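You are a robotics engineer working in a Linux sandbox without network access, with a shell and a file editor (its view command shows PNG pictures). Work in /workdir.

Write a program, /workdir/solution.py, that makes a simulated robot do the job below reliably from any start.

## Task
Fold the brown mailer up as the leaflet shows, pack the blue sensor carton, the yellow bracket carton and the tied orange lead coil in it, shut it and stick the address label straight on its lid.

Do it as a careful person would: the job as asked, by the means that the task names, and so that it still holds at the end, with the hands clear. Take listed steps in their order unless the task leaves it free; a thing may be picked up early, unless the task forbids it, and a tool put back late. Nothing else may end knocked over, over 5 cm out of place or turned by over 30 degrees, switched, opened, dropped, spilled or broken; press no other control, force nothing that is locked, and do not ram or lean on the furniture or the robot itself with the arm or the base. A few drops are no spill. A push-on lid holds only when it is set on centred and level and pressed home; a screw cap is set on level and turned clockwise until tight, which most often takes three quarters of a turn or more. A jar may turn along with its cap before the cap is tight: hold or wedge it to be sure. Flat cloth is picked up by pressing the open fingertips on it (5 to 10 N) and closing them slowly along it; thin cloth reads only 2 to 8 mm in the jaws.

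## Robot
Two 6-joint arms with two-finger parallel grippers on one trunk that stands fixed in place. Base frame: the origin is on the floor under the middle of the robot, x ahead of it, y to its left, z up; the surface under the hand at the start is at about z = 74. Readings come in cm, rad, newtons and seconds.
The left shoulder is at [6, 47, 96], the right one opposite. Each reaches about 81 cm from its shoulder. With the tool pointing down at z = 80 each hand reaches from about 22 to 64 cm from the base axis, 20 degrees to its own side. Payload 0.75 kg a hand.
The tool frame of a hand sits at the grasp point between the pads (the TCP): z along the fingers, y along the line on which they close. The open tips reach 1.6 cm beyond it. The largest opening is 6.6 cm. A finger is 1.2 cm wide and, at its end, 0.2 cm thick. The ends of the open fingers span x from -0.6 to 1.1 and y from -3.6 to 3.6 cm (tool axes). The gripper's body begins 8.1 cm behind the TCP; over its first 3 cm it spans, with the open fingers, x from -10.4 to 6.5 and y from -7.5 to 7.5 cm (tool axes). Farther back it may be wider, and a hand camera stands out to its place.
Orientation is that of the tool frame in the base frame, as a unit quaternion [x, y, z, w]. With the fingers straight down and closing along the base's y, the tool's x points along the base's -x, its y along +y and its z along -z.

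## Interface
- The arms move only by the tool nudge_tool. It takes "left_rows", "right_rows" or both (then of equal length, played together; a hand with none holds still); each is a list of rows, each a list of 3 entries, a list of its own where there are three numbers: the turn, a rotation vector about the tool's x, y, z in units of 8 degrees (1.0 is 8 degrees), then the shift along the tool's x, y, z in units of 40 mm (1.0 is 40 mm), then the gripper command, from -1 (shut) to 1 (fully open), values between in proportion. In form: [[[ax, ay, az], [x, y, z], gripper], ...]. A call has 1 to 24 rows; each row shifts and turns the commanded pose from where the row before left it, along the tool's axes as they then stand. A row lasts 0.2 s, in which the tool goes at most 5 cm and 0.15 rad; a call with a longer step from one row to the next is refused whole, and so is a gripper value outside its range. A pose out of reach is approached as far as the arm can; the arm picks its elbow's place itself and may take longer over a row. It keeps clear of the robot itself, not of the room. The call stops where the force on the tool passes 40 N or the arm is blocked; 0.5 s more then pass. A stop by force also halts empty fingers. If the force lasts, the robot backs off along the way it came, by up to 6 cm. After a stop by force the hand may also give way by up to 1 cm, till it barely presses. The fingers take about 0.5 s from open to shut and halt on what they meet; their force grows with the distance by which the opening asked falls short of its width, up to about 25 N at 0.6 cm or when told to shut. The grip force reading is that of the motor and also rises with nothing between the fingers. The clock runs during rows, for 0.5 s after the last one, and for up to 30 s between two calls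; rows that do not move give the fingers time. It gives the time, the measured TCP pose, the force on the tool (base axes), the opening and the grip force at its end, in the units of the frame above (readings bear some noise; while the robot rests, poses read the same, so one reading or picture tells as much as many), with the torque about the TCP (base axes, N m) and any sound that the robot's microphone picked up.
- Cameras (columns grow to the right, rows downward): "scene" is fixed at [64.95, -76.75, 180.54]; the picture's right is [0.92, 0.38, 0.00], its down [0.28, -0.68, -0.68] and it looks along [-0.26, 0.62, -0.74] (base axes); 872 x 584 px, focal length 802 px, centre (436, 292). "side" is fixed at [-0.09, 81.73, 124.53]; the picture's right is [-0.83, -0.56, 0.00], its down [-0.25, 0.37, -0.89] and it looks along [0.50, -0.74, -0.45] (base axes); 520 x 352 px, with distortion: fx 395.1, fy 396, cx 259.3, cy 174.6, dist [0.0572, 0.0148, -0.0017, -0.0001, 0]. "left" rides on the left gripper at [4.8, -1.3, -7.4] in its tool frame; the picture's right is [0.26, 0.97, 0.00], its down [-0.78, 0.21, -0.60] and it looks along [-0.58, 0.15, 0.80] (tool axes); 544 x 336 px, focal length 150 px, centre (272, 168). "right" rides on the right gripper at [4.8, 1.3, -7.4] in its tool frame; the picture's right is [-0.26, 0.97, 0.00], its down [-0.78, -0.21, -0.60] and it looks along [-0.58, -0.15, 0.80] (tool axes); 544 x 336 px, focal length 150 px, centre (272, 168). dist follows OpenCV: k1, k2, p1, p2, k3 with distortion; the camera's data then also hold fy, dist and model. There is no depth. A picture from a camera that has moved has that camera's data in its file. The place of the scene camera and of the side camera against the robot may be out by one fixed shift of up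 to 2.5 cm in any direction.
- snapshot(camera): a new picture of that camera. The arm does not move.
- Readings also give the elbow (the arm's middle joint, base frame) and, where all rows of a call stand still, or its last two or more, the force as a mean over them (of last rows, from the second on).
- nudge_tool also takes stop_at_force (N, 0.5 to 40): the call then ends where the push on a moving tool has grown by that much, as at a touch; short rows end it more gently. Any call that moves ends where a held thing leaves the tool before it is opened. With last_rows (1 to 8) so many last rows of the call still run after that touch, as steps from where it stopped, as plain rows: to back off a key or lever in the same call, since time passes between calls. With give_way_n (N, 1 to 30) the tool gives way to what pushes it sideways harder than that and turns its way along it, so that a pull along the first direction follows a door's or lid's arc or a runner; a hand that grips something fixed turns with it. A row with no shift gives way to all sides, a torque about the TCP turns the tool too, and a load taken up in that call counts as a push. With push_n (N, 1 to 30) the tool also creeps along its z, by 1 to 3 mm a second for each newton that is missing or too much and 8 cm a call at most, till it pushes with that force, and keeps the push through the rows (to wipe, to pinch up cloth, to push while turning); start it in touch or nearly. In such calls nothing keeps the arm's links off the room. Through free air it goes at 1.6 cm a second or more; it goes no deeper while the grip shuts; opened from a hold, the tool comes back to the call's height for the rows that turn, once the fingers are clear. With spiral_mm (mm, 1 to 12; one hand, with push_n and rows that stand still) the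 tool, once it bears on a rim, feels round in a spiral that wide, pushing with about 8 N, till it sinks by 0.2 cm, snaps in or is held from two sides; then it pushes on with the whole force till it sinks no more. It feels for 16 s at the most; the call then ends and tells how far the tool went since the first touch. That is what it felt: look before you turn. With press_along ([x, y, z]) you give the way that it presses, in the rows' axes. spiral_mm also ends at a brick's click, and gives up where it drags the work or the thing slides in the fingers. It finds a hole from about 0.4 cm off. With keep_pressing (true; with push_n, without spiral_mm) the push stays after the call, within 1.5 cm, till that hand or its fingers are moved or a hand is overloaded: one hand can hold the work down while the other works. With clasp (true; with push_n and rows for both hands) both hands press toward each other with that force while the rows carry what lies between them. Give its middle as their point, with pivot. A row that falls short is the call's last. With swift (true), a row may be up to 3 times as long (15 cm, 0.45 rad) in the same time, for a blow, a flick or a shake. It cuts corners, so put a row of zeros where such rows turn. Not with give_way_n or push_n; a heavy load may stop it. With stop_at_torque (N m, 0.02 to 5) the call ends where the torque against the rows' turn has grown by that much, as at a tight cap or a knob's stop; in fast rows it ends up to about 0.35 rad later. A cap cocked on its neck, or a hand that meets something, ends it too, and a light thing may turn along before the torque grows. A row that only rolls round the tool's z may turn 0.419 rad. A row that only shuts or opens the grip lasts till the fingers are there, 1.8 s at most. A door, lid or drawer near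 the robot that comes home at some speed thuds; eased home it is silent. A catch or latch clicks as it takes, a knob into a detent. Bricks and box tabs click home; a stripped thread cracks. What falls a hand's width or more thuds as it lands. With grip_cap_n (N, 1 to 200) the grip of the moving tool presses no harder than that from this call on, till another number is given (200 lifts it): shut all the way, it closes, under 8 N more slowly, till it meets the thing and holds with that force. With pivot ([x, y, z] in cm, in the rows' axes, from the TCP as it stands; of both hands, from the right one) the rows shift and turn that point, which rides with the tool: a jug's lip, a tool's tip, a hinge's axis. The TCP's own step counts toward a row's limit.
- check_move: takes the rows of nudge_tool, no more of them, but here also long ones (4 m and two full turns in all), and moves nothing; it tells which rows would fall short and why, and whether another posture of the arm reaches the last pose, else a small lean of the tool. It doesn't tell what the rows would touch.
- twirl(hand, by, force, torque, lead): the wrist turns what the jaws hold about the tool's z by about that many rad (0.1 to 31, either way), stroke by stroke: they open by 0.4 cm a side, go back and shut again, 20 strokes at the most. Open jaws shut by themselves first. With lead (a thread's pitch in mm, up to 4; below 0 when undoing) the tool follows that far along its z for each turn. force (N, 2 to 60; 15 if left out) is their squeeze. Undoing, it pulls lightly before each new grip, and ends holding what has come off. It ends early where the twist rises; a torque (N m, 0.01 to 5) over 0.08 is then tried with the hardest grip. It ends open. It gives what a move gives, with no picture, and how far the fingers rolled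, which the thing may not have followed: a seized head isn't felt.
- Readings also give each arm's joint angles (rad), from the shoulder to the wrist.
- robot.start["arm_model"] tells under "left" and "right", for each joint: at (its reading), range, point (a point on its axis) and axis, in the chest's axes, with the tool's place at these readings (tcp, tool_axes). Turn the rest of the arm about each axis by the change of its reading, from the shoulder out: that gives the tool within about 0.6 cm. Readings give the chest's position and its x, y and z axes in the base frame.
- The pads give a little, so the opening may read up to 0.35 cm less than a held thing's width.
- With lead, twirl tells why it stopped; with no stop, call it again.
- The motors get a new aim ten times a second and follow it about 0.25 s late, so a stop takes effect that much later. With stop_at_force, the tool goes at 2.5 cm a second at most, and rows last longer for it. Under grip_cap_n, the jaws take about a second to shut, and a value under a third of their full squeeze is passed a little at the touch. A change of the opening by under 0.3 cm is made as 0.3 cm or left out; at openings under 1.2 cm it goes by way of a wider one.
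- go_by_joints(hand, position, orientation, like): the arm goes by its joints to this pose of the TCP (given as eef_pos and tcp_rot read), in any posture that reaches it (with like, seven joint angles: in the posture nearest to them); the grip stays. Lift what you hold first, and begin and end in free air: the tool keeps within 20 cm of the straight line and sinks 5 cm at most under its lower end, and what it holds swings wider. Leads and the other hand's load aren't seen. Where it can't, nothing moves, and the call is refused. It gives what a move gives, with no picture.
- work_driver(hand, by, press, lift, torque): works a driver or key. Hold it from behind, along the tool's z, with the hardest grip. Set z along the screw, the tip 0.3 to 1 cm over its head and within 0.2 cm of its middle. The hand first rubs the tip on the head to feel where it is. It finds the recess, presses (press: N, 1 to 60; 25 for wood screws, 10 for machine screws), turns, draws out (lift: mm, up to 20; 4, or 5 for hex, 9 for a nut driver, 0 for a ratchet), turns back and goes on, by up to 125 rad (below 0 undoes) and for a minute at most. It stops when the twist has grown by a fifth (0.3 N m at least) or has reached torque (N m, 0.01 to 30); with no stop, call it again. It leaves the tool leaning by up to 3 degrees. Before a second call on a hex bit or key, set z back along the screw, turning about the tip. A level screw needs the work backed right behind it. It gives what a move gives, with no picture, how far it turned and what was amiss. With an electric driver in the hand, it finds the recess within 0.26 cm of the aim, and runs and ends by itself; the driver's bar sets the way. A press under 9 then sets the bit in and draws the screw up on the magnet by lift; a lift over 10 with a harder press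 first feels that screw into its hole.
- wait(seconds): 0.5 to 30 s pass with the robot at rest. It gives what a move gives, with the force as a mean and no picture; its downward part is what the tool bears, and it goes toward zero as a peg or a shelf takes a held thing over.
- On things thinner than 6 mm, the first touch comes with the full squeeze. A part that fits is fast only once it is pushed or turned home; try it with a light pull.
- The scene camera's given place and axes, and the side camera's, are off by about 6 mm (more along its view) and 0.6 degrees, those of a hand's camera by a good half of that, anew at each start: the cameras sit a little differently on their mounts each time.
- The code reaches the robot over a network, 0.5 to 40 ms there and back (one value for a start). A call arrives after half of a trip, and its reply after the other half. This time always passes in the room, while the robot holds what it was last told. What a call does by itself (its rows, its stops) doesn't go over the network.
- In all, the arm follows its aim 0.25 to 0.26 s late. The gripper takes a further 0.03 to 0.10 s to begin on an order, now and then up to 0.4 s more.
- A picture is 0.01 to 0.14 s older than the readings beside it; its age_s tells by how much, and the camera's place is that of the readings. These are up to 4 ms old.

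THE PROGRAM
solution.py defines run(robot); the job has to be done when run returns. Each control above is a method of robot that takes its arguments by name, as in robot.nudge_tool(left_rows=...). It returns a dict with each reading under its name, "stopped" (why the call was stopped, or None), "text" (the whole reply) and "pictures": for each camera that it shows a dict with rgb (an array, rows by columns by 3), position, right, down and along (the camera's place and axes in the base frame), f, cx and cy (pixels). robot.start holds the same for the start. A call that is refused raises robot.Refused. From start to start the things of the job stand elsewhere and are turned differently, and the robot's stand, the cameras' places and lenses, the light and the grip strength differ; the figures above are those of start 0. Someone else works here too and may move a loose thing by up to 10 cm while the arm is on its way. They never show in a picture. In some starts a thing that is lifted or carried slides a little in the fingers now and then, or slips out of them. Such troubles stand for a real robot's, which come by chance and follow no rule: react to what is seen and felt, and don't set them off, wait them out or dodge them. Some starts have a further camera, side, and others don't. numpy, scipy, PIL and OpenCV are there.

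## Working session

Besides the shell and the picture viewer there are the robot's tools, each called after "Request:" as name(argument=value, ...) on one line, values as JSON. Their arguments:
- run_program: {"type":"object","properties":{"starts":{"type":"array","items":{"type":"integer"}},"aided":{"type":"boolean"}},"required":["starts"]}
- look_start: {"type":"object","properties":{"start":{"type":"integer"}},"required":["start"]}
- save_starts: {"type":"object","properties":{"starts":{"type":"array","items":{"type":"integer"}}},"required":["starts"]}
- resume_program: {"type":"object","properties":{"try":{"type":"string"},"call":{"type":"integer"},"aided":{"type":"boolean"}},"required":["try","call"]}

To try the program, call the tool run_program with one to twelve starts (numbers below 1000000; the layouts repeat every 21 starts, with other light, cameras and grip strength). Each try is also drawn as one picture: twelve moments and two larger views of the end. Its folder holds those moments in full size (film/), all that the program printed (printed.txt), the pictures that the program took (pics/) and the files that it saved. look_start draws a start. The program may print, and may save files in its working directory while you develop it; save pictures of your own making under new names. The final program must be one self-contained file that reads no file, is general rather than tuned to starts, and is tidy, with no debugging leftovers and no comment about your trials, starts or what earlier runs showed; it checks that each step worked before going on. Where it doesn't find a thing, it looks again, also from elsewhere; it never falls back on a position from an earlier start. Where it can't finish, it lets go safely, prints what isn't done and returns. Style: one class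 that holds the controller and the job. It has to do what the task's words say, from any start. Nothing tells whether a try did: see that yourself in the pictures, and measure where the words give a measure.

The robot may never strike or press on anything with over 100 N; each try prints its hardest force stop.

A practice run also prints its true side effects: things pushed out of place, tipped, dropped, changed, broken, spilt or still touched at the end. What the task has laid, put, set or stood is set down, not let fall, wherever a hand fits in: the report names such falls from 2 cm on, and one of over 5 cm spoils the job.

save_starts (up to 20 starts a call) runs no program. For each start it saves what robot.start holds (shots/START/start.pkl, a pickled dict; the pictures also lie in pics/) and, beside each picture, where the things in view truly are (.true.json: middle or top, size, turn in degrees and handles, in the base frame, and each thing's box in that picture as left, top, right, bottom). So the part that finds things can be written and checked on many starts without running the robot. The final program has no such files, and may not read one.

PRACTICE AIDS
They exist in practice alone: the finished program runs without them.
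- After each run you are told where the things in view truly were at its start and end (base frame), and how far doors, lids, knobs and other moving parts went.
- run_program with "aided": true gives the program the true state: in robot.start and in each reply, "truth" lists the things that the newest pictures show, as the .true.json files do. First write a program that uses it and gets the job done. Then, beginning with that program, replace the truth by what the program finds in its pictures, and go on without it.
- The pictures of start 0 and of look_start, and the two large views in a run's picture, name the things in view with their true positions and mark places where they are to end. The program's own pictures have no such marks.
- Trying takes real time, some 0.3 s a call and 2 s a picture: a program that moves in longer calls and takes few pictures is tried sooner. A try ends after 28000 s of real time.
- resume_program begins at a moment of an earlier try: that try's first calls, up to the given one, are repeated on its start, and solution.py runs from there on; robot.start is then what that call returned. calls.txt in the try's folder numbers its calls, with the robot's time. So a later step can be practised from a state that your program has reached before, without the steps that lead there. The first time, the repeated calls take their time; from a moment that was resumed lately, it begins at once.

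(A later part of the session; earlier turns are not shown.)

```bash
cd /workdir/src; cat p2.py p3.py
```

```text
    # ------------------------------------------------------------------ seeing the mailer

    @staticmethod
    def stated_camera(picture):
        a, _, b = np.linalg.svd(np.array([picture['right'], picture['down'], picture['along']], float).T)
        return np.array(picture['position'], float), a @ b

    def snap(self, hand):
        """A hand camera's picture, with its joint readings and its warmth (red over blue) against the bench's."""
        view = dict(self.robot.snapshot(camera=NAME[hand])['pictures'][NAME[hand]])
        return self.prepare(hand, view)

    def prepare(self, hand, view):
        place, axes = self.stated_camera(view)
        frame = axes @ self.mount[hand][1].T
        view['hand'], view['q'] = hand, inverse(hand, place - frame @ self.mount[hand][0], frame)
        red, green, blue = np.log(cv2.GaussianBlur(view['rgb'].astype('f4'), (0, 0), .8) + 12).transpose(2, 0, 1)
        warm, view['green'], view['light'] = red - blue, green - (red + blue) / 2, green
        if hand not in self.cast:
            bench = (warm < -.03) & (warm > -.45) & (green > 4.5)
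            self.cast[hand] = np.median(warm[bench]) + .2, np.median(green[bench])
        view['warm'], view['light'] = warm - self.cast[hand][0], green - self.cast[hand][1]
        return view

    def camera(self, view, state):
        """The calibrated place and axes of a view's camera, and the twist that each of its states gives it."""
        hand = view['hand']
        error, wobble = state[HAND_STATE[hand]], state[WOBBLE]
        point, frame, axes, points = forward(hand, view['q'] + error[:6])
        place = point + error[6:9] + frame @ (self.mount[hand][0] + error[9:12]) + wobble[:3]
        sight = spin(wobble[3:]) @ frame @ spin(error[12:]) @ self.mount[hand][1]
        none, base = np.zeros((3, 3)), np.eye(3)
        twists = np.block([[axes, np.cross(points + error[6:9], axes)], [none, base], [none, frame.T],
                           [frame.T, np.cross(place, frame.T)], [none, base], [base, np.cross(place, base)]])
        return place, sight, twists

    def project(self, view, points, state=None):
        """Pixels and depths of points given in the base frame."""
        place, sight, _ = self.camera(view, self.state if state is None else state)
        seen = (points - place) @ sight
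        return seen[..., :2] / np.maximum(seen[..., 2:], .5) * view['f'] + [view['cx'] - .5, view['cy'] - .5], seen[..., 2]

    def on_plane(self, view, pixels, origin=BENCH_Z * UP, normal=UP):
        """Where the rays of pixels meet a plane (base frame)."""
        place, sight, _ = self.camera(view, self.state)
        flat = (np.asarray(pixels, float) - [view['cx'] - .5, view['cy'] - .5]) / view['f']
        rays = np.concatenate([flat, np.ones_like(flat[..., :1])], -1) @ sight.T
        return place + rays * ((origin - place) @ normal / np.minimum(rays @ normal, -1e-3))[..., None]

    def panels(self, state):
        """For each panel the turn and shift that take its flat outline to the base frame."""
        origin, axes = self.mailer_frame(state)
        placed = {'floor': (axes, origin + UP * CARD / 2)}
        for name, index in CREASE.items():
            parent, crease, axis, _ = PANELS[name]
            frame, shift = placed[parent]
            own = frame @ spin(axis, state[index])
            placed[name] = own, shift + (frame - own)[:, :2] @ crease
        return placed

    def angle(self, name):
        return np.degrees(self.state[CREASE[name]])

    def on_panel(self, name, u, v, off=0.):
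        """A point of a panel, given in the flat blank, as it stands now (mailer's frame)."""
        frame, shift = self.panels(self.state)[name]
        return self.local(frame @ [u, v, off] + shift)

    def expect(self, angles=(), spread=15., shift=0., yaw=0.):
        """Tell the estimator which creases have been worked, and how far the mailer may have slid."""
        for name, angle in dict(angles).items():
            self.state[CREASE[name]] = np.radians(angle)
            self.cover[CREASE[name]] = self.cover[:, CREASE[name]] = 0
            self.cover[CREASE[name], CREASE[name]] = np.radians(spread) ** 2
        self.cover[PLACE, PLACE] += np.square([shift, shift, np.radians(yaw)])

    def silhouette(self, view, state, scale=1):
        place, sight, _ = self.camera(view, state)
        mask = np.zeros(np.array(view['warm'].shape) // scale, 'u1')
        for name, (frame, shift) in self.panels(state).items():
            seen = (np.array(PANELS[name][3]) @ frame[:, :2].T + shift - place) @ sight
            if seen[:, 2].max() > 2:
                pixels = seen[:, :2] / np.maximum(seen[:, 2:], 1) * view['f'] + [view['cx'], view['cy']]
                cv2.fillPoly(mask, [np.round((pixels / scale - .5) * 8).astype('i4')], 1, shift=3)
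        return mask

    def card_votes(self, view):
        """Per pixel: +1 for card, -1 for what cannot hide card, 0 for the robot, the room's floor, goods and label."""
        warm, light = view['warm'], view['light']
        card = (warm > .17) & (warm < .95) & (np.abs(view['green'] - .05) < .13)
        other = ((warm < -.1) & (light > -.8)) | (light > .2)
        rows, columns = np.indices(warm.shape)
        bench = self.on_plane(view, np.dstack([columns, rows]))[..., 0] > self.bench_edge + 1
        count, patches, sizes, _ = cv2.connectedComponentsWithStats(other.astype('u1'))
        inside = self.silhouette(view, self.state) > 0
        enclosed = np.bincount(patches[inside], minlength=count) == sizes[:, 4]
        return np.where(card, 1. * bench, -1. * (other & ~(enclosed[patches] & self.packing))).astype('f4')

    def align(self, view, state):
        """Coarse search: vary the uncertain states until the silhouette covers the most card."""
        votes = cv2.resize(self.card_votes(view), None, fx=.5, fy=.5, interpolation=cv2.INTER_AREA)
        spread = np.sqrt(np.diag(self.cover))
        slack = np.sqrt(np.diag(self.cover)[HAND_STATE[view['hand']][3]])
        spread[PLACE] = np.hypot(spread[PLACE], np.array([70, 70, 1.5]) * slack * (slack > .025))
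        loose = [i for i in PLACE if spread[i] > (.02 if i == PLACE[2] else .3)] + [i for i in CREASE.values() if spread[i] > .08]

        def merit(trial):
            return (votes[self.silhouette(view, trial, 2) > 0].sum()
                    - 2 * np.square((trial - self.state)[loose] / spread[loose]).sum())

        best = merit(state)
        for reach in (1., .5, .25, .25, .12):
            for index in loose:
                for trial in state + np.outer(np.array([-3, -2, -1, 1, 2, 3]) * reach * spread[index], np.arange(len(state)) == index):
                    gain = merit(trial)
                    if gain > best:
                        best, state = gain, trial
        return state

    def rim(self, state):
        """Points along all panels' edges, their outward normals, their panels' normals, and the creases that move them."""
        points, normals, faces, moved = [], [], [], []
        for name, (frame, shift) in self.panels(state).items():
            chain, outline = np.zeros(len(state), bool), np.array(PANELS[name][3], float)
            while name in CREASE:
                chain[CREASE[name]], name = True, PANELS[name][0]
            for a, b in zip(outline, np.roll(outline, -1, 0)):
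                length = np.linalg.norm(b - a)
                if length > 1.2:
                    along = np.arange(.3, length - .29, .4)[:, None] / length
                    points.append((a + (b - a) * along) @ frame[:, :2].T + shift)
                    normals += [frame @ [b[1] - a[1], a[0] - b[0], 0] / length] * len(along)
                    faces += [frame[:, 2]] * len(along)
                    moved += [chain] * len(along)
        return np.vstack(points), np.array(normals), np.array(faces), np.array(moved)

    def edges(self, view, state, reach):
        """Match the model's silhouette to the picture's: the misses (px) and their gradients over the state."""
        place, sight, twists = self.camera(view, state)
        points, normals, faces, moved = self.rim(state)
        to_eye = place - points
        facing = np.sign((to_eye * faces).sum(1)) * np.where((to_eye * normals).sum(1) > 0, 0, 1)
        points = points + faces * facing[:, None] * CARD / 2
        pixels, depth = self.project(view, points, state)
        along = self.project(view, points + .05 * np.cross(faces, normals), state)[0] - pixels
        out = along[:, ::-1] * [1, -1] / (np.linalg.norm(along, axis=1)[:, None] + 1e-9)
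        out *= np.sign((out * (self.project(view, points + .05 * normals, state)[0] - pixels)).sum(1))[:, None]
        mask = self.silhouette(view, state)

        def read(image, offsets, order=1):
            at = pixels[:, None] + out[:, None] * offsets[..., None]
            return map_coordinates(image, [at[..., 1], at[..., 0]], order=order, cval=np.nan if order else 1)

        offsets = np.arange(-reach - 1, reach + 1.01, .25)
        profile = read(view['warm'], offsets)
        drop = np.nan_to_num(profile[:, :-8] - profile[:, 8:])
        miss = offsets[4:-4][drop.argmax(1)]
        beyond = miss[:, None] + 2.5
        warm, light = read(view['warm'], beyond)[:, 0], read(view['light'], beyond)[:, 0]
        wanted = (depth > 3) & ~read(mask, np.array([2.5, 4.5]), 0).any(1)
        found = (wanted & (drop.max(1) > .12) & (read(view['warm'], beyond - 5)[:, 0] > .12)
                 & (((warm < -.06) & (light > -.9)) | ((light > .1) & (warm < .2))))
        seen = (points - place) @ sight
        pull = np.c_[out, -(out * seen[:, :2]).sum(1) / np.maximum(depth, 1)] @ sight.T * (view['f'] / np.maximum(depth, 1))[:, None]
        wrench = np.c_[np.cross(points, pull), pull]
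        gradient = np.zeros((len(points), len(state)))
        gradient[:, np.r_[HAND_STATE[view['hand']], WOBBLE]] = -wrench @ twists.T
        gradient[:, PLACE] = np.c_[pull[:, :2], np.cross(points - self.mailer_frame(state)[0], pull)[:, 2]]
        placed = self.panels(state)
        for name, index in CREASE.items():
            frame, shift = placed[name]
            axis, point = frame @ PANELS[name][2], frame[:, :2] @ PANELS[name][1] + shift
            gradient[:, index] = wrench @ np.r_[axis, np.cross(point, axis)] * moved[:, index]
        self.dbg = pixels[wanted], (pixels + out * miss[:, None])[found]  #D
        return miss[found], gradient[found]

    def absorb(self, view):
        """Update the estimate from one view (an iterated Kalman step). False, and no change, if it does not fit."""
        self.state[WOBBLE], self.cover[WOBBLE], self.cover[:, WOBBLE] = 0, 0, 0
        self.cover[WOBBLE, WOBBLE] = np.square(WOBBLE_SPREAD)
        prior, state = np.linalg.inv(self.cover), self.align(view, self.state.copy())
        for reach in (12, 8, 6, 4, 3, 2, 2):
            miss, gradient = self.edges(view, state, reach)
            if len(miss) < 25:
                self.seen(view, state, miss, False)  #D
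                return False
            change = np.zeros(len(state))
            for _ in range(5):
                weight = 1 / (1 + np.square((miss - gradient @ change) / max(.6, reach / 4)))
                information = prior + gradient.T * weight @ gradient
                change = np.linalg.solve(information, gradient.T * weight @ miss + prior @ (self.state - state))
            state = state + change
        votes = self.card_votes(view)[self.silhouette(view, state) > 0]
        fits = np.median(np.abs(miss)) < .9 and (votes < 0).sum() < .08 * (votes > 0).sum()
        self.seen(view, state, miss, fits)  #D
        if fits:
            self.state, self.cover = state, np.linalg.inv(information)
        return fits

    def sight_fingertips(self, view):
        """Pin the camera's mount by the corners of the open fingers, where they stand out clearly."""
        hand = view['hand']
        place, sight, twists = self.camera(view, self.state)
        error = self.state[HAND_STATE[hand]]
        point, frame = forward(hand, view['q'] + error[:6])[:2]
        shifts = np.mgrid[-13:13.1:.5, -13:13.1:.5].reshape(2, -1).T
        for side, borders in FINGER_BORDERS.items():
            corner = point + error[6:9] + frame @ (FINGER_CORNER * [1, -hand * side, 1])
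            contrast = []
            for along, out in np.array(borders) * [-hand, 1]:
                line = (self.project(view, corner)[0] + shifts)[:, None] + np.linspace(.1, 1, 10)[:, None] * along
                bright, dark = (map_coordinates(view['light'], (line + k * out).T[::-1], order=1) for k in (1, -1))
                contrast.append(np.maximum(bright - dark, 0).mean(0))
            best = np.prod(contrast, 0).argmax()
            if min(c[best] for c in contrast) > .3:
                seen = (corner - place) @ sight
                pull = np.c_[np.eye(2), -seen[:2] / seen[2]] @ sight.T * view['f'] / seen[2]
                gradient = np.zeros((2, len(self.state)))
                gradient[:, HAND_STATE[hand][9:]] = -np.c_[np.cross(corner, pull), pull] @ twists[9:15].T
                self.tips.append((hand, side, self.project(view, corner)[0] + shifts[best], corner))  #D
                gain = self.cover @ gradient.T @ np.linalg.inv(gradient @ self.cover @ gradient.T + np.eye(2) * .5)
                self.state, self.cover = self.state + gain @ shifts[best], self.cover - gain @ gradient @ self.cover
                place, sight, twists = self.camera(view, self.state)
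                error = self.state[HAND_STATE[hand]]
                point, frame = forward(hand, view['q'] + error[:6])[:2]

    def look(self, *hands):
        return sum([self.absorb(self.snap(hand)) for hand in hands])

    @staticmethod
    def gaze(target, distance, frame):
        """A way point from which the hand's camera has the target in the clear part of its picture."""
        return dict(p=np.asarray(target, float) - frame @ [3.5, 0, distance], R=frame, gap=OPEN, F=[0, 0, 0])

    # ------------------------------------------------------------------ basic skills

    def land(self, hand, p, finger=0):
        """Lower a fingertip from just above p until something bears it."""
        for depth in (.4, .8, 1.2, 1.6):
            self.go(hand, np.subtract(p, depth * UP), finger=finger, step=.4, free=False)
            if self.tip(hand, finger)[2] > p[2] - depth + .2:
                break
        self.rep('land', hand, finger=finger)  #D
        self.settle(hand)

    def hold(self, hand, u, v, frame, gap, force=22.):
        """Pin the card to the bench with the fingertips."""
        self.move({hand: [dict(p=[u, v, max(self.tip(hand)[2], 7)], R=frame, gap=gap), dict(p=[u, v, 2.5]),
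                          dict(p=[u, v, 1], step=.8)]})
        self.land(hand, [u, v, CARD])
        self.go(hand, F=-force * UP, rows=2)

    def rise(self, *hands, height=9.):
        """Ease off, and draw the tools back along themselves to that height."""
        ways = {}
        for hand in hands:
            self.settle(hand)
            tip, along = self.tip(hand), self.pose(hand)[1][:, 2]
            ways[hand] = [dict(F=[0, 0, 0], rows=2), dict(p=tip + along * min((height - tip[2]) / min(along[2], -.5), 0))]
        self.move(ways)

    def glide(self, hand, spot, frame, gap):
        """Bring the outer fingertip inward just over the bench until the card's edge at that spot stops it."""
        out, spot = hand * U, np.array([*spot, 0.])
        way = dict(finger=-hand, gap=gap, R=frame)
        self.move({hand: [dict(way, p=spot + 2.4 * out + 4 * UP), dict(way, p=spot + 2.4 * out + .7 * UP, step=1.2)]})
        self.land(hand, spot + 2.4 * out, -hand)
        spot[2], correction = self.tip(hand, -hand)[2], np.zeros(3)
        for ahead, height in ((1.9, .35), (1.3, .25), (.7, .17), (-.5, .1), (-1.1, .1), (-1.7, .1)):
            goal = spot + ahead * out + height * UP
            self.go(hand, goal + correction, finger=-hand, step=.5, free=False)
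            correction += (goal - self.tip(hand, -hand)) * [0, 1, .8]
            self.rep('glide', hand, finger=-hand)  #D
            if ahead < 0 and (self.tip(hand, -hand) - spot) @ out < .3:
                break
        self.settle(hand)
        caught = self.tip(hand, -hand)[2] < spot[2] + .35
        self.move({hand: [dict(F=-2 * out - 6 * UP, rows=2), dict(F=-8 * out - 3 * UP, rows=2)]}, free=False)
        self.rep('seated', hand, finger=-hand)  #D
        return caught

    def poke(self, hand, length, top, force=7.):
        """Raise a flat flap by its free edge: push toward its crease and carry the edge up by friction."""
        out, hold = hand * U, self.force[-hand] * UP
        hinge = self.tip(hand, -hand) - length * out
        for _ in range(4):
            self.settle(hand)
            arm = self.tip(hand, -hand) - hinge
            now, radius = np.arctan2(arm[2], arm @ out), np.hypot(arm[2], arm @ out)
            self.log('   lever %.0f r %.1f' % (np.degrees(now), radius), self.tip(hand, -hand), self.felt(hand).round())  #D
            if now > top - .2 or radius < length - .9:
                break
            ways = [dict(F=-force * out - 2 * UP, rows=2)] if now < .05 else []
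            for angle in np.linspace(now, min(now + .5, top), 6)[1:]:
                ray, round_ = np.cos(angle) * out + np.sin(angle) * UP, np.cos(angle) * UP - np.sin(angle) * out
                ways.append(dict(p=hinge + radius * ray, finger=-hand, F=1.5 * round_ - force * ray))
            self.move({hand: ways, -hand: [dict(F=hold + .6 * force * out, rows=2), dict(rows=len(ways) - 1)]}, free=False)
        self.settle(hand)
        self.move({hand: [dict(F=[0, 0, 0], rows=2), dict(p=hinge + (length + 1.3) * out + 2.5 * UP, finger=-hand, step=1.5)],
                   -hand: [dict(F=hold, rows=2), dict(rows=2)]}, free=False)
        return hinge

    def from_base(self, way):
        """A way point given in the base frame, in the mailer's frame."""
        axes = self.mailer_frame()[1]
        return {key: self.local(value) if key == 'p' else axes.T @ value if key in 'RF' else value for key, value in way.items()}

    def drag(self, x, y):
        """One stroke: slide and turn the blank toward its working place under a fingertip of each hand."""
        origin, axes = self.mailer_frame()
        swing = np.clip(wrap(-np.pi / 2 - self.state[PLACE[2]]), -1.1, 1.1)
        pivot, goal = self.world(4 * V), np.array([x + 4, y, BENCH_Z])
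        arms = self.world(DRAG_SPOTS) - pivot
        paths = np.array([pivot + arms] + [goal + arms @ spin(UP, a).T for a in np.linspace(0, swing, 5)])
        nearest = max(self.bench_edge + 3, 25)
        cost = 5 * np.maximum([nearest, -21] - paths[..., :2].min(0), 0).sum(1) + np.maximum(paths[..., 0].max(0) - 45, 0)
        far = {hand: np.maximum(np.linalg.norm((paths - SHOULDER[hand])[..., :2], axis=2).max(0) - 57, 0) for hand in NAME}
        chosen = {hand: ((-hand * paths[..., 1]).min(0) - cost - 9 * far[hand] - .1 * np.abs(paths[-1, :, 0] - x)).argmax() for hand in NAME}
        frames = {hand: axes.T @ tool(180, 6, hand * 105) for hand in NAME}
        self.move({hand: dict(p=DRAG_SPOTS[chosen[hand]] + 8 * UP, R=frames[hand], gap=0) for hand in NAME})
        for hand in NAME:
            self.hold(hand, *DRAG_SPOTS[chosen[hand]][:2], frames[hand], 0, 7)
        ways = {}
        for hand in NAME:
            path = paths[:, chosen[hand]] + self.tip(hand)[2] * UP
            ways[hand] = [self.from_base(dict(p=a + (b - a) * t, F=-7 * UP + 2.5 * unit(b - a + 1e-6) - hand * V))
                          for a, b, parts in zip(path, path[1:], [1 + int(np.linalg.norm(goal - pivot) / 1.5)] + [1 + int(3 * abs(swing))] * 4)
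                          for t in np.arange(1, parts + 1) / parts if np.linalg.norm(b - a) > .1 or b is not path[-1]]
        self.move(ways, step=4, free=False)
        self.rep('dragged', LEFT, RIGHT)  #D
        self.rise(*NAME)
        self.state[PLACE] = [*(goal - spin(UP, swing) @ axes @ (4 * V))[:2], self.state[PLACE[2]] + swing]
        self.expect(shift=.7 + .08 * np.linalg.norm(goal - pivot) + abs(swing), yaw=2 + 5 * abs(swing))

    def inspect(self, hand, target, lean=40., distance=13.):
        self.move({hand: self.gaze(target, distance, inward(hand, lean))})
        return self.look(hand)

    # ------------------------------------------------------------------ walls and ears

    def pinch_ear(self, end):
        """Stand the left ear of the front (-1) or back (+1) wall up and pinch it. The ear's angle, or None."""
        root = -9.
        if self.angle((WALL[end] + ' ear', LEFT)) < 14:
            if not self.glide(LEFT, (-14, end * 7.9), inward(LEFT, 20), 3.5):
                return None
            root = self.poke(LEFT, 5, .92)[0]
        else:
            self.go(LEFT, [-17, end * 7.9, 3], inward(LEFT, 42), gap=3.5, finger=1)
        lean, pitch = (12, -35) if end > 0 else (2, 45)
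        under = [dict(p=[root - out, end * 7.9, z], R=inward(LEFT, tilt, pitch=t * pitch), finger=1)
                 for out, z, tilt, t in ((6, .55, 42, 0), (4.4, .55, 42, 0), (3.2, 1.1, 42, 0), (2, 2, 25, 0),
                                         (1, 2.6, lean + 4, .2), (.2 + 2.8 * np.tan(np.radians(lean)), 2.8, lean, 1))]
        self.move({LEFT: under + [dict(gap=0, finger=1, rows=4), dict(rows=2)]}, step=1, free=False)
        self.rep('pinch', LEFT)  #D
        self.peek('pinched')  #D
        self.settle(LEFT)
        return 90 - lean if self.opening(LEFT) > .08 else None

    def crank_wall(self, end, ear, x, y):
        """Fold a wall over onto the floor by its pinched ear, so that it springs back upright; halfway, slide to x, y."""
        hinge, root = np.array([0, end * 5.65, CARD / 2]), np.array([-9, 0, CARD / 2])
        tip, frame = self.tip(LEFT), self.pose(LEFT)[1]
        slide = self.local([x, y, BENCH_Z])

        def bent(angle, slid=1.):
            own = turn(V, np.interp(angle, *EAR_PATH[end]) - ear)
            wall = turn(U, end * angle)
            return dict(p=hinge + wall @ (root + own @ (tip - root) - hinge) + .2 * UP + slid * slide, R=wall @ own @ frame)

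        self.rise(RIGHT, height=5)
        self.hold(RIGHT, 18.5, -1, inward(RIGHT, 15, 90), 0, 9)
        self.move({LEFT: [bent(a, 0) for a in range(5, 61, 5)]}, free=False)
        if np.linalg.norm(slide) > .5:
            self.move({LEFT: bent(60), RIGHT: dict(p=self.tip(RIGHT) + slide, F=2.5 * unit(slide) - 8 * UP)}, step=1.2, free=False)
            self.go(RIGHT, F=-10 * UP)
        arc = [bent(a) for a in range(65, 166, 5)]
        self.move({LEFT: arc + [dict(rows=2)]}, free=False)
        self.rep('cranked', LEFT)  #D
        self.peek('cranked')  #D
        self.last = self.robot.wait(seconds=25)
        self.peek('dwelt')  #D
        self.move({LEFT: arc[-2:6:-1] + [dict(gap=2.5, rows=3), dict(p=arc[7]['p'] - 8 * arc[7]['R'][:, 2])]}, free=False)
        self.state[PLACE[:2]] = x, y

    def fold_ear(self, hand, end):
        """Push an ear in round its upright crease, far enough that it springs back to nearly square."""
        wall = turn(U, end * self.angle(WALL[end]))

        def beside(radius, angle, height):
            a = np.radians(angle)
            return end * 5.65 * V + wall @ [hand * (9 + radius * np.cos(a)), end * height, radius * np.sin(a)] + CARD / 2 * UP

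        frame = inward(hand, 52, -105, 168 if end > 0 else 180)
        self.move({hand: [dict(p=[hand * 16.5, end * 11.5, 7.5], R=frame, gap=0), dict(p=beside(6.8, -55, 2.4), step=2)]})
        arc = [beside(*way) for way in ((4.3, -45, 1.9), (3.7, -15, 1.8), (3.7, 15, 2.2), (3.8, 40, 2.7), (3.9, 65, 3.1), (4, 90, 3),
                                        (4.1, 112, 2.6), (4.2, 132, 2.2), (4.3, 146, 1.9))]
        self.move({hand: [dict(p=p, rows=4 if i < 5 else 2) for i, p in enumerate(arc)]}, free=False)
        self.last = self.robot.wait(seconds=4)
        self.rep('ear', hand)  #D
        self.peek('ear')  #D
        self.move({hand: [dict(p=beside(4, 115, 1.8)), dict(p=beside(4, 60, 1.8)), dict(p=[hand * 17, end * 3, 5])]}, step=2, free=False)

    def pinch_front(self, hand):
        """Take the front wall from above, to hold the mailer by it. True if there is card in the jaws."""
        v = self.on_panel('front', 0, -9)[1]
        self.move({hand: [dict(p=[hand * 8, v, 10], R=inward(hand, 15, 180), gap=4, F=[0, 0, 0]), dict(p=[hand * 6, v, 7]),
                          dict(p=[hand * 5, v, 3.2], step=1)]})
        self.move({hand: [dict(gap=0, rows=3), dict(rows=2)]}, free=False)
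        self.settle(hand)
        self.go(hand, F=-16 * UP, rows=2, free=False)
        self.rep('front pinch', hand)  #D
        return .08 < self.opening(hand) < .5

    def slide(self, hand, x, y):
        """Slide the mailer by its pinched front wall to that place, square to the robot."""
        self.settle(hand)
        tip = self.tip(hand)
        self.go(hand, F=[0, 0, 0], rows=2, free=False)
        self.state[PLACE] = x, y, -np.pi / 2
        self.move({hand: [dict(p=tip + .2 * UP, R=inward(hand, 15, 180), step=1), dict(p=tip, F=-16 * UP, rows=2)]}, free=False)

    def let_go(self, hand, gap=3.5, height=12.):
        self.settle(hand)
        self.move({hand: [dict(F=[0, 0, 0], rows=2), dict(gap=gap, rows=3)]}, free=False)
        self.rise(hand, height=height)

    def nudge_back(self, hand):
        """Push the back wall upright from behind, so that its ears lie low enough for the side wall to close over them."""
        frame = inward(hand, 65, -105, 198)
        behind = [dict(p=[hand * 17, 9.5, 7.5], R=frame, gap=0), dict(p=[hand * 13, 9.2, 5]), dict(p=[hand * 8.3, 8.9, 4.6])]
        self.move({hand: behind}, step=2)
        self.move({hand: [dict(p=[hand * 8.2, 5.6, 4.6], step=.8), dict(rows=3), *behind[::-1]]}, step=2, free=False)
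        self.expect({'back': 85}, 4, shift=.3, yaw=1.5)

    @staticmethod
    def roll_ways(hand, path, **more):
        return [dict(p=[hand * u, -.3, z], R=inward(hand, lean, pitch=pitch), gap=gap, finger=hand, **more)
                for u, z, lean, gap, pitch in path]

    def get_under(self, hand, pivot):
        """Tip the mailer about its far edge by the pinched front wall, and put a fingertip under the raised flap."""
        self.settle(-hand)
        entry, tip, frame = self.roll_ways(hand, ROLL_ENTRY), self.tip(-hand), self.pose(-hand)[1]
        edge, most = -hand * pivot * U, 290 / (pivot + 21)

        def tipped(part):
            roll = turn(V, -hand * most * part)
            return dict(p=edge + roll @ (tip - edge) + .3 * part * UP, R=roll @ frame, F=[0, 0, 0])

        self.move({hand: entry[:2]}, step=2)
        self.move({-hand: [tipped(part) for part in (0, .3, .6, .85, 1)]}, free=False)
        self.move({hand: entry[2:4]}, step=1)
        self.peek('under')  #D
        self.move({-hand: [tipped(part) for part in (.7, .4, .15, 0)] + [dict(F=-16 * UP, rows=2)],
                   hand: [dict(entry[4], rows=4), dict(rows=2)]}, free=False)

    def squeeze_wall(self, hand):
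        """Close the jaws on the foot of the rolled wall, rising so that its tabs ride over the floor. Its thickness."""
        for attempt in range(3):
            ways = self.roll_ways(hand, [(u, z + .3 * attempt * i, *rest) for i, (u, z, *rest) in enumerate(ROLL_SQUEEZE)], rows=2)
            self.move({hand: ways}, free=False)
            self.rep('squeezed', hand)  #D
            self.peek()  #D
            if self.opening(hand) < 1.2:
                break
            self.move({hand: [dict(gap=3.7, finger=-hand, rows=2), *self.roll_ways(hand, ROLL_OVER[-1:])]}, step=1, free=False)
        return self.opening(hand)

    def seat_wall(self, hand):
        """Push the squeezed inner wall outward and draw it down by friction, until its tabs click into their slots."""
        for push in (11, 15, 19):
            self.settle(hand)
            inner = self.tip(hand, hand)
            self.move({hand: [dict(p=inner, finger=hand, gap=1.5, F=push * hand * U, rows=3), dict(rows=1),
                              dict(p=[*inner[:2], .7], finger=hand, F=push * (hand * U - .6 * UP), rows=5), dict(rows=2)]}, free=False)
            self.rep('drawn', hand)  #D
            self.peek()  #D
            if self.clicks >= 2:
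                break
            self.settle(hand)
            self.move({hand: [dict(F=2 * hand * U, rows=2), dict(p=[*self.tip(hand)[:2], 2.2], rows=3), dict(gap=.5, rows=3)]}, free=False)

    def roll_wall(self, hand):
        """Roll a raised side flap over the ears, and lock its tabs in their slots. True if both clicked."""
        self.clicks = 0
        self.move({hand: self.roll_ways(hand, ROLL_OVER)}, step=1, free=False)
        self.peek('rolled')  #D
        if .6 < self.squeeze_wall(hand) < 1.2:
            self.seat_wall(hand)
        self.let_go(hand, gap=4.5)
        return self.clicks >= 2
```

```bash
cd /workdir/src; cat p4.py p5.py p6.py
```

```text
    # ------------------------------------------------------------------ lid

    def lid_angle(self):
        """How far the lid has come from upright."""
        return self.angle('back') + self.angle('lid') - 90

    def enter_wings(self):
        """Pinch both wings, crank them square, and lower the lid by them until they are inside the side walls."""
        start = self.lid_angle()

        def bent(hand, wing, lid=start, radius=3., up=0., **way):
            frame, tilt, swing = inward(hand, 20, 0), turn(U, lid), turn(UP, -hand * wing)
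            grip = [hand * 8.2, 0, 6.8 - 1.1 * hand] + swing @ (radius * hand * U - up * frame[:, 2])
            return dict(way, p=LID_HINGE + tilt @ grip, R=tilt @ swing @ frame)

        self.move({hand: [bent(hand, 0, radius=7, up=8, gap=4.5), bent(hand, 0, up=5), bent(hand, 0, step=1)] for hand in NAME})
        self.move({hand: [dict(gap=0, rows=3), dict(rows=2)] for hand in NAME}, free=False)
        self.rep('wings', *NAME)  #D
        self.peek()  #D
        held = min(map(self.opening, NAME)) > .08
        if held:
            self.move({hand: [bent(hand, wing) for wing in np.linspace(6, 93, 15)] for hand in NAME}, free=False)
            self.rep('square', *NAME)  #D
            self.peek()  #D
            self.move({hand: [bent(hand, 93, lid, F=turn(U, lid) @ (-3 * UP), rows=2) for lid in np.linspace(start, 52, 10)]
                       for hand in NAME}, free=False)
            self.rep('lowered', *NAME)  #D
            self.peek()  #D
        wing, lid = (93, 52) if held else (0, start)
        for hand in (RIGHT, LEFT):
            clear = bent(hand, wing, lid, 3, 3.2 + hand)
            self.move({hand: [dict(F=[0, 0, 0]), dict(gap=2, rows=3), clear, dict(p=clear['p'] + 6 * hand * U + UP),
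                              dict(p=[hand * 18, -3, 13], R=inward(hand, 0, pitch=10))]}, step=2, free=False)
            if hand == RIGHT and held:
                self.expect({('wing', side): 90 for side in NAME}, 1, shift=.7, yaw=2)
                self.expect({'lid': 52}, 4)
                self.inspect(hand, [6, -1, 7], 55, 11)
                self.peek()  #D
                self.ck('lowered')  #D
                self.pin_lid(hand)
        return held

    def pin_lid(self, hand):
        """Hold the mailer with one fingertip on its side wall, against the wing, and the half-shut lid with the other."""
        way = dict(finger=-hand, R=inward(hand, 62), gap=OPEN)
        self.move({hand: [dict(way, p=[hand * 12, 1, 8]), dict(way, p=[hand * 7.5, 1, 7.6], step=.8), dict(rows=2)]}, free=False)
        self.rep('at wing', hand, finger=-hand)  #D
        self.peek()  #D
        self.land(hand, [hand * 7.5, 1, 6.3], -hand)
        pinned = self.tip(hand, -hand)[2] > 5.4
        if pinned:
            self.move({hand: [dict(F=-16 * UP, rows=3), dict(gap=5.2, finger=-hand, rows=3)]}, free=False)
        self.rep('pinned', hand, finger=-hand)  #D
        self.peek()  #D
        return pinned

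    def on_lid(self, lid, tuck, radius, along):
        """A point on the tuck, that far from its crease, at these angles of lid (from upright) and tuck."""
        return LID_HINGE + turn(U, lid) @ (LID_LENGTH * UP + radius * turn(U, tuck) @ UP) + along * U

    def crease_tuck(self, hand):
        """Pinch the tuck from above and crank it over, bearing down through the lid so that the mailer stays put."""
        lid = self.lid_angle()

        def bent(angle, radius=3., **way):
            return dict(way, p=self.on_lid(lid, angle, radius, hand), R=turn(U, lid + angle) @ inward(hand, 20, 0))

        self.move({hand: [bent(0, 9, gap=4.5), bent(0, 6), bent(0, step=1)]})
        self.move({hand: [dict(gap=0, rows=3), dict(rows=2)]}, free=False)
        held = self.opening(hand) > .08
        self.rep('tuck', hand)  #D
        if held:
            self.move({hand: [bent(0, F=-6 * UP, rows=2)] + [bent(a) for a in range(6, 85, 6)]}, free=False)
            self.last = self.robot.wait(seconds=4)
            self.rep('cranked', hand)  #D
            self.peek()  #D
            self.move({hand: [bent(a) for a in range(78, 45, -6)] + [dict(F=[0, 0, 0])]}, free=False)
        self.move({hand: [dict(gap=3, rows=3), bent(48 * held, 8.5)]}, free=False)
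        return held

    def close_lid(self, hand):
        """Squeeze lid and tuck into a wedge between the fingers, swing it into the mailer, and press the lid home."""
        start = self.lid_angle()

        def wedge(lid, tuck, gap, radius=3.6, **way):
            frame = turn(U, lid - np.interp(tuck, (30, 120), (45, 29))) @ inward(hand, 0, 0)
            return dict(way, p=self.on_lid(lid, tuck, radius, hand), finger=hand, gap=gap, R=frame)

        self.move({hand: [dict(wedge(start, 30, OPEN), p=self.on_lid(start, 0, 5, hand) + 4 * UP), wedge(start, 15, OPEN)]}, step=2)
        for part in (((30, OPEN), (45, OPEN), (60, OPEN), (75, 6.3), (90, 5.6)), ((105, 4.8), (120, 3.9))):
            self.move({hand: [wedge(start, t, gap) for t, gap in part]}, step=.5, free=False)
            self.rep('wedge', hand, finger=hand)  #D
            self.peek()  #D
        for lids in np.linspace(start, 72, 5)[1:].reshape(2, 2):
            self.move({hand: [wedge(lid, 120, 3.9, rows=2) for lid in lids]}, free=False)
            self.rep(lids[-1], hand, finger=hand)  #D
            self.peek()  #D
        self.ck('entered')  #D
        self.settle(hand)
        self.move({hand: [dict(gap=OPEN, rows=3), dict(p=self.tip(hand) - 6 * self.pose(hand)[1][:, 2])]}, free=False)
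        self.peek('opened')  #D
        self.rise(*NAME, height=13)

    def press_lid(self, hand):
        """Press the front of the lid down with closed fingertips. True if it went home."""
        self.move({hand: [dict(p=[0, -2.8, 13], R=inward(hand, 30, 0), gap=0), dict(p=[0, -2.9, 10])]})
        self.move({hand: [dict(p=[0, -3.4, 6.2], step=.5), dict(F=-9 * UP, rows=3), dict(rows=3)]}, free=False)
        self.rep('pressed', hand)  #D
        home = self.tip(hand)[2] < 6.8
        self.rise(hand, height=11)
        return home

    # ------------------------------------------------------------------ survey

    @staticmethod
    def cleaned(mask, size, how=cv2.MORPH_OPEN):
        return cv2.morphologyEx(mask.astype('u1'), how, cv2.getStructuringElement(cv2.MORPH_ELLIPSE, (size, size))) > 0

    def plan(self, views):
        """Per cell of the bench's plan, how many views show bench, card and white there."""
        counts = np.zeros((3, *PLAN.shape[:2]))
        for view in views:
            pixels, depth = self.project(view, PLAN)
            warm, green, light = (map_coordinates(view[key], [pixels[..., 1], pixels[..., 0]], order=1, cval=np.nan)
                                  for key in ('warm', 'green', 'light'))
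            seen = (depth > 5) & (np.linalg.norm(PLAN - self.camera(view, self.state)[0], axis=2) < 70)
            counts += seen & [(np.abs(warm + .27) < .17) & (np.abs(green) < .1) & (light > -.75),
                              (warm > .17) & (warm < .95) & (np.abs(green - .05) < .13), (np.abs(warm - .05) < .1) & (light > .15)]
        return counts

    def measure_bench(self, views):
        """Find the bench's front edge and the foot of the leaflet."""
        bench, card, white = self.plan(views)
        x, y = PLAN[..., 0], PLAN[..., 1]
        top = self.cleaned(bench > card, 7) & (np.abs(y - 10) < 50)
        fronts = x[top.argmax(0), 0][top.any(0)]
        leaflet = self.cleaned(self.cleaned(white > bench, 9, cv2.MORPH_CLOSE), 17) & (np.abs(y - 5) < 25) & (x > 48)
        if len(fronts):
            self.bench_edge = np.percentile(fronts, 20)
        self.leaflet = np.percentile(x[leaflet], 1) if leaflet.any() else max(self.bench_edge, BASE_FRONT) + 38

    def find_blank(self, views):
        """Search the whole bench for the flat blank."""
        bench, card, _ = self.plan(views)
        votes = ((card * (PLAN[..., 0] > self.bench_edge + 1) * (PLAN[..., 1] > -42) - bench) / np.maximum(card + bench, 1)).astype('f4')
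        votes, best = np.pad(votes, 60), (-np.inf,)
        for yaw in np.radians(np.arange(-180, 180, 4)):
            shape = np.zeros((121, 121), 'f4')
            for *_, outline in PANELS.values():
                cv2.fillPoly(shape, [np.round(np.array(outline) @ spin(UP, yaw)[:2, :2].T / CELL + 60).astype('i4')[:, ::-1]], 1)
            scores = cv2.matchTemplate(votes, shape, cv2.TM_CCORR) / shape.sum()
            best = max(best, (scores.max(), *PLAN.reshape(-1, 3)[scores.argmax(), :2], yaw))
        self.log('blank', np.round(best[:3], 2), np.degrees(best[3]).round())  #D
        return best[1:] if best[0] > .4 else None

    def patches(self, view, mask, origin, axes=np.eye(3)):
        """The mask's patches as rectangles on a plane: (middle, (length, width), axes with the length first)."""
        found = []
        for outline in cv2.findContours(mask.astype('u1'), cv2.RETR_EXTERNAL, cv2.CHAIN_APPROX_NONE)[0]:
            if len(outline) > 12:
                flat = (self.on_plane(view, outline[:, 0], origin, axes[:, 2]) - origin) @ axes[:, :2]
                middle, size, bearing = cv2.minAreaRect(flat.astype('f4'))
                bearing = (bearing + 90 * (size[0] < size[1]) + 90) % 180 - 90
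                found.append((origin + axes[:, :2] @ middle, sorted(size)[::-1], axes @ turn(UP, bearing)))
        return found

    def see_goods(self, view, name):
        """The middle and axes (base frame, length along y) of the patch most like that thing, or None."""
        warm, green, light, (length, width, height) = view['warm'], view['green'], view['light'], GOODS[name][0]
        colour = {'blue': (warm < -.52) & (np.abs(green) < .12), 'yellow': (warm > .35) & (green > .06 + .18 * warm),
                  'orange': (warm > .25) & (green < .1 * warm - .1)}[name.split()[0]] & (light > -1.8)
        level = (BENCH_Z + height / 2) * UP
        eye, found = self.camera(view, self.state)[0], []
        scale = view['f'] / (eye - level)[2]
        apart = cv2.distanceTransform((~colour).astype('u1'), cv2.DIST_L2, 3) / scale
        rays, bearings = np.radians(np.arange(0, 360, 10)), np.radians(np.arange(0, 180, 2))
        ways, off = np.c_[np.cos(rays), np.sin(rays)], rays - bearings[:, None]
        shape = (width * np.abs(np.cos(off)) + length * np.abs(np.sin(off))) / 2 if length > width else 0 * off + width / 2
        for mask in (colour, colour | (apart < 3) & (light > .12), colour | (apart < 3) & (light > .28)):
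            count, patches = cv2.connectedComponents(cv2.dilate(mask.astype('u1'), np.ones((1 + int(.8 * scale),) * 2)))
            for patch in np.flatnonzero(np.bincount(patches[colour], minlength=count) > 10):
                extent = (self.on_plane(view, np.argwhere(mask & (patches == patch))[:, ::-1], level)[:, :2] @ ways.T).max(0)
                x, y = middle = 2 * extent @ ways / len(ways)
                slant = (middle - eye[:2]) / (eye - level)[2]
                rest = extent + .5 / scale - ways @ middle - np.abs(ways @ slant) * height / 2 - shape
                misfit = rest.std(1) + np.abs(rest.mean(1)) / 2
                if 12 < x < self.leaflet + 14 * (y > 18) and -25 < y < 70 and np.linalg.norm(slant) < 1.4 and misfit.min() < .55:
                    found.append((misfit.min(), level + [x, y, 0], spin(UP, bearings[misfit.argmin()])))
        self.fits = sorted(round(float(f[0]), 2) for f in found)[:1]  #D
        return min(found, key=lambda entry: entry[0])[1:] if found else None

    # ------------------------------------------------------------------ label

    def find_label(self):
        """Look over the right of the bench for the label on its feeder. Its middle and axes (base frame), or None."""
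        for x, y in ((39, -35), (31, -36), (48, -36), (40, -27), (40, -44)):
            spot = np.array([x, y, LABEL_Z])
            self.move({RIGHT: [dict(p=self.tip(RIGHT) * [1, 1, 0] + 20 * UP), self.from_base(self.gaze(spot, 16, tool(-90, 10)))]})
            seen = self.see_label(self.snap(RIGHT), spot, np.eye(3), 17)
            if seen:
                return seen
        return None

    def see_label(self, view, near, axes, within):
        """The label's middle and axes (base frame), if it lies in that plane within that far of that place."""
        disc = cv2.getStructuringElement(cv2.MORPH_ELLIPSE, (int(view['f'] / max(self.project(view, near)[1], 10)) * 2 + 1,) * 2)
        for light in (.3, 0, -.3, -.6):
            white, solid = (view['light'] > light) & (np.abs(view['warm'] - .02) < .12), np.zeros(view['warm'].shape, 'u1')
            cv2.drawContours(solid, cv2.findContours(white.astype('u1'), cv2.RETR_EXTERNAL, cv2.CHAIN_APPROX_NONE)[0], -1, 1, -1)
            for middle, size, own in self.patches(view, cv2.morphologyEx(solid, cv2.MORPH_OPEN, disc), near, axes):
                if np.linalg.norm(middle - near) < within and np.abs(np.divide(size, LABEL_SIZE) - 1).max() < .13:
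                    return self.fit_label(view, middle, own)
        return None

    def fit_label(self, view, middle, axes):
        """Refine the label's place by its four edges; its known size tells how far off it is."""
        eye, offsets = self.camera(view, self.state)[0], np.arange(-.6, .61, .03)
        normals = np.repeat([U, -U, V, -V], 12, 0)
        points = (normals + np.cross(UP, normals) * np.tile(np.linspace(-.8, .8, 12), 4)[:, None]) * [*LABEL_SIZE, 0] / 2
        gradient = np.c_[normals[:, :2], np.cross(points, normals)[:, 2], (points * normals).sum(1)]
        for _ in range(2):
            at = self.project(view, middle + (points[:, None] + normals[:, None] * offsets[:, None]) @ axes.T)[0]
            profile = map_coordinates(view['rgb'][..., 2].astype('f4'), [at[..., 1], at[..., 0]], order=1)
            miss, change = offsets[4:-4][(profile[:, :-8] - profile[:, 8:]).argmax(1)], np.zeros(4)
            for scale in (1, .3, .1, .05, .05):
                weight = 1 / (1 + np.square((miss - gradient @ change) / scale))
                change = np.linalg.solve(gradient.T * weight @ gradient, gradient.T * weight @ miss)
            middle, axes = eye + (middle + axes[:, :2] @ change[:2] - eye) / (1 + change[3]), axes @ spin(UP, change[2])
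        self.log('  label', middle, np.degrees(np.arctan2(-axes[0, 1], axes[1, 1])).round(1), np.median(np.abs(miss - gradient @ change)).round(2))  #D
        return middle, axes

    @staticmethod
    def label_grip(lean, swing):
        """Tool axes in the label's own: leaning toward its far end, and swung about the closing line."""
        return tool(-90, lean) @ turn(V, swing)

    def label_attitude(self, middle, axes):
        """The lean and swing in which the hand best gets at the label's free end."""
        def room(lean, swing):
            frame, tip = axes @ self.label_grip(lean, swing), middle + axes @ [-4.4, 0, -1]
            body = tip + np.array([(x, y, -z) for x in (-2.6, 2.6) for y, z in ((4.5, 6.7), (6, 8.8), (6, 11.3), (.5, 22))]) @ frame.T
            q = np.array([inverse(RIGHT, tip + axes @ shift - frame @ [0, 2.5, TIP], frame) for shift in ([0, 0, 0], [-2, 2, 5], [4, 0, 10])])
            return min(np.maximum(body[:, 0] - BASE_FRONT, body[:, 2] - BASE_TOP).min() / 8, q[:, 4].min() - .3,
                       ([2.95, 2.4, 2.75] - np.abs(q[:, [2, 3, 5]])).min())

        return max(((lean, swing) for lean in range(25, 56, 3) for swing in (-15, -8, 0, 8, 15)),
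                   key=lambda pair: min(room(*pair), .08) * 600 + pair[0] - abs(pair[1]) / 4)

    def take_label(self, middle, axes):
        """Scoop the label's free end up, pinch it and peel it off its feeder. The tool's swing."""
        lean, swing = self.label_attitude(middle, axes)

        def at(along, up, **way):
            return self.from_base(dict(way, p=middle + axes @ [along, 0, up], finger=1, R=axes @ self.label_grip(lean, swing)))

        sight = dict(at(-5.5, 4.5), gap=OPEN)
        self.move({RIGHT: [sight, dict(rows=2)]}, step=2)
        middle, axes = self.see_label(self.snap(RIGHT), middle, axes, 3) or (middle, axes)
        slope = np.tan(np.radians(lean))
        back, low = -4.5 - slope / 2, -.5 - .65 / slope
        self.move({RIGHT: [at(back, 2, gap=5), at(back, -.3, step=.6), at(-4.2, low, step=.4)]})
        self.move({RIGHT: [at(-3.3, low - .2), at(-2.9, -.3), at(-2.6, .6), dict(gap=0, finger=1, rows=7), dict(rows=3)]}, step=.3, free=False)
        self.lab('pinched')  #D
        self.move({RIGHT: [at(-2.2, 1.4), at(-1.2, 3), at(.2, 5.5), at(.2, 9, step=1)]}, step=.35, free=False)
        return swing

    def lay_label(self, swing):
        """Bring the label over the lid, see how it sits in the fingers, and lay it down far end first."""
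        square, slant = turn(UP, 90), turn(V, 25)
        frame = square @ self.label_grip(65, swing)
        hover = LABEL_PLACE + [0, -2, 5.2]
        self.move({RIGHT: [dict(R=square @ self.label_grip(8, swing), p=self.tip(RIGHT) * [1, 1, 0] + 17 * UP),
                           dict(p=hover + [6, -2, 5], R=square @ self.label_grip(30, swing)), dict(p=hover + 3 * UP, R=frame)],
                   LEFT: self.gaze([3.5, 1, LID_TOP + 1], 11, inward(LEFT, 30, 180, pitch=-10))})
        self.go(RIGHT, hover, step=.6)
        view = self.snap(LEFT)
        self.absorb(view)
        to_base, tip = self.mailer_frame()[1], self.tip(RIGHT)
        seen = self.see_label(view, self.world(tip + square @ slant @ (2.3 * U)), to_base @ square @ slant, 3)
        self.lab('hover')  #D
        if not seen:
            return False
        middle, axes = self.local(seen[0]), to_base.T @ seen[1]
        mend = square @ slant @ axes.T
        frame, arm = mend @ frame, mend @ (tip - middle) - square @ slant @ (4 * U)
        end, length = LABEL_PLACE + 4 * V, -arm @ square @ slant[:, 0]
        self.log('arm', arm, length, Rotation.from_matrix(mend).as_rotvec(degrees=True))  #D
        self.move({RIGHT: [dict(p=end + arm + .8 * UP, R=frame, step=.5), dict(p=end + arm, step=.3)]}, free=False)
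        self.lab('touch')  #D
        self.move({RIGHT: [dict(p=end + turn(U, angle) @ arm, rows=2) for angle in (6, 12, 18)]}, free=False)
        self.lab('laid')  #D
        self.move({LEFT: [dict(p=LABEL_PLACE + [0, 2.8, 3], R=inward(LEFT, 35, 0), gap=0), dict(p=LABEL_PLACE + [0, 2.8, .6], step=.6)]})
        self.land(LEFT, LABEL_PLACE + 2.8 * V)
        self.go(LEFT, F=-10 * UP, rows=3, free=False)
        self.lab('pressed')  #D
        self.ck('pressed')  #D
        self.move({RIGHT: [dict(gap=2.5, finger=1, rows=5), dict(rows=2)]}, free=False)
        self.lab('opened')  #D
        tip = self.tip(RIGHT, 1)
        self.go(RIGHT, tip - 5 * V + .5 * UP, finger=1, step=.4, free=False)
        self.go(RIGHT, tip - 4 * V + 6 * UP, square @ self.label_grip(40, swing))
        self.rise(LEFT)
        return True

    def rub_label(self):
        """Dab the whole label down, from the end that is stuck toward the other."""
        self.move({RIGHT: dict(p=[16, -8, 15], R=inward(RIGHT, 25), gap=OPEN), LEFT: dict(p=LABEL_PLACE + [0, 3, 1.5])})
        for v in (3.3, 1.7, 0, -1.7, -3.3):
            spots = [LABEL_PLACE + [u, v, 0] for u in (0, -2.2, 2.2)]
            self.move({LEFT: [way for spot in spots for way in (
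                dict(p=spot + 1.3 * UP), dict(p=spot, rows=2), dict(F=-8 * UP), dict(rows=2), dict(p=spot + 1.3 * UP, F=[0, 0, 0], rows=2))]},
                free=False)
        self.rise(LEFT, height=12)
```

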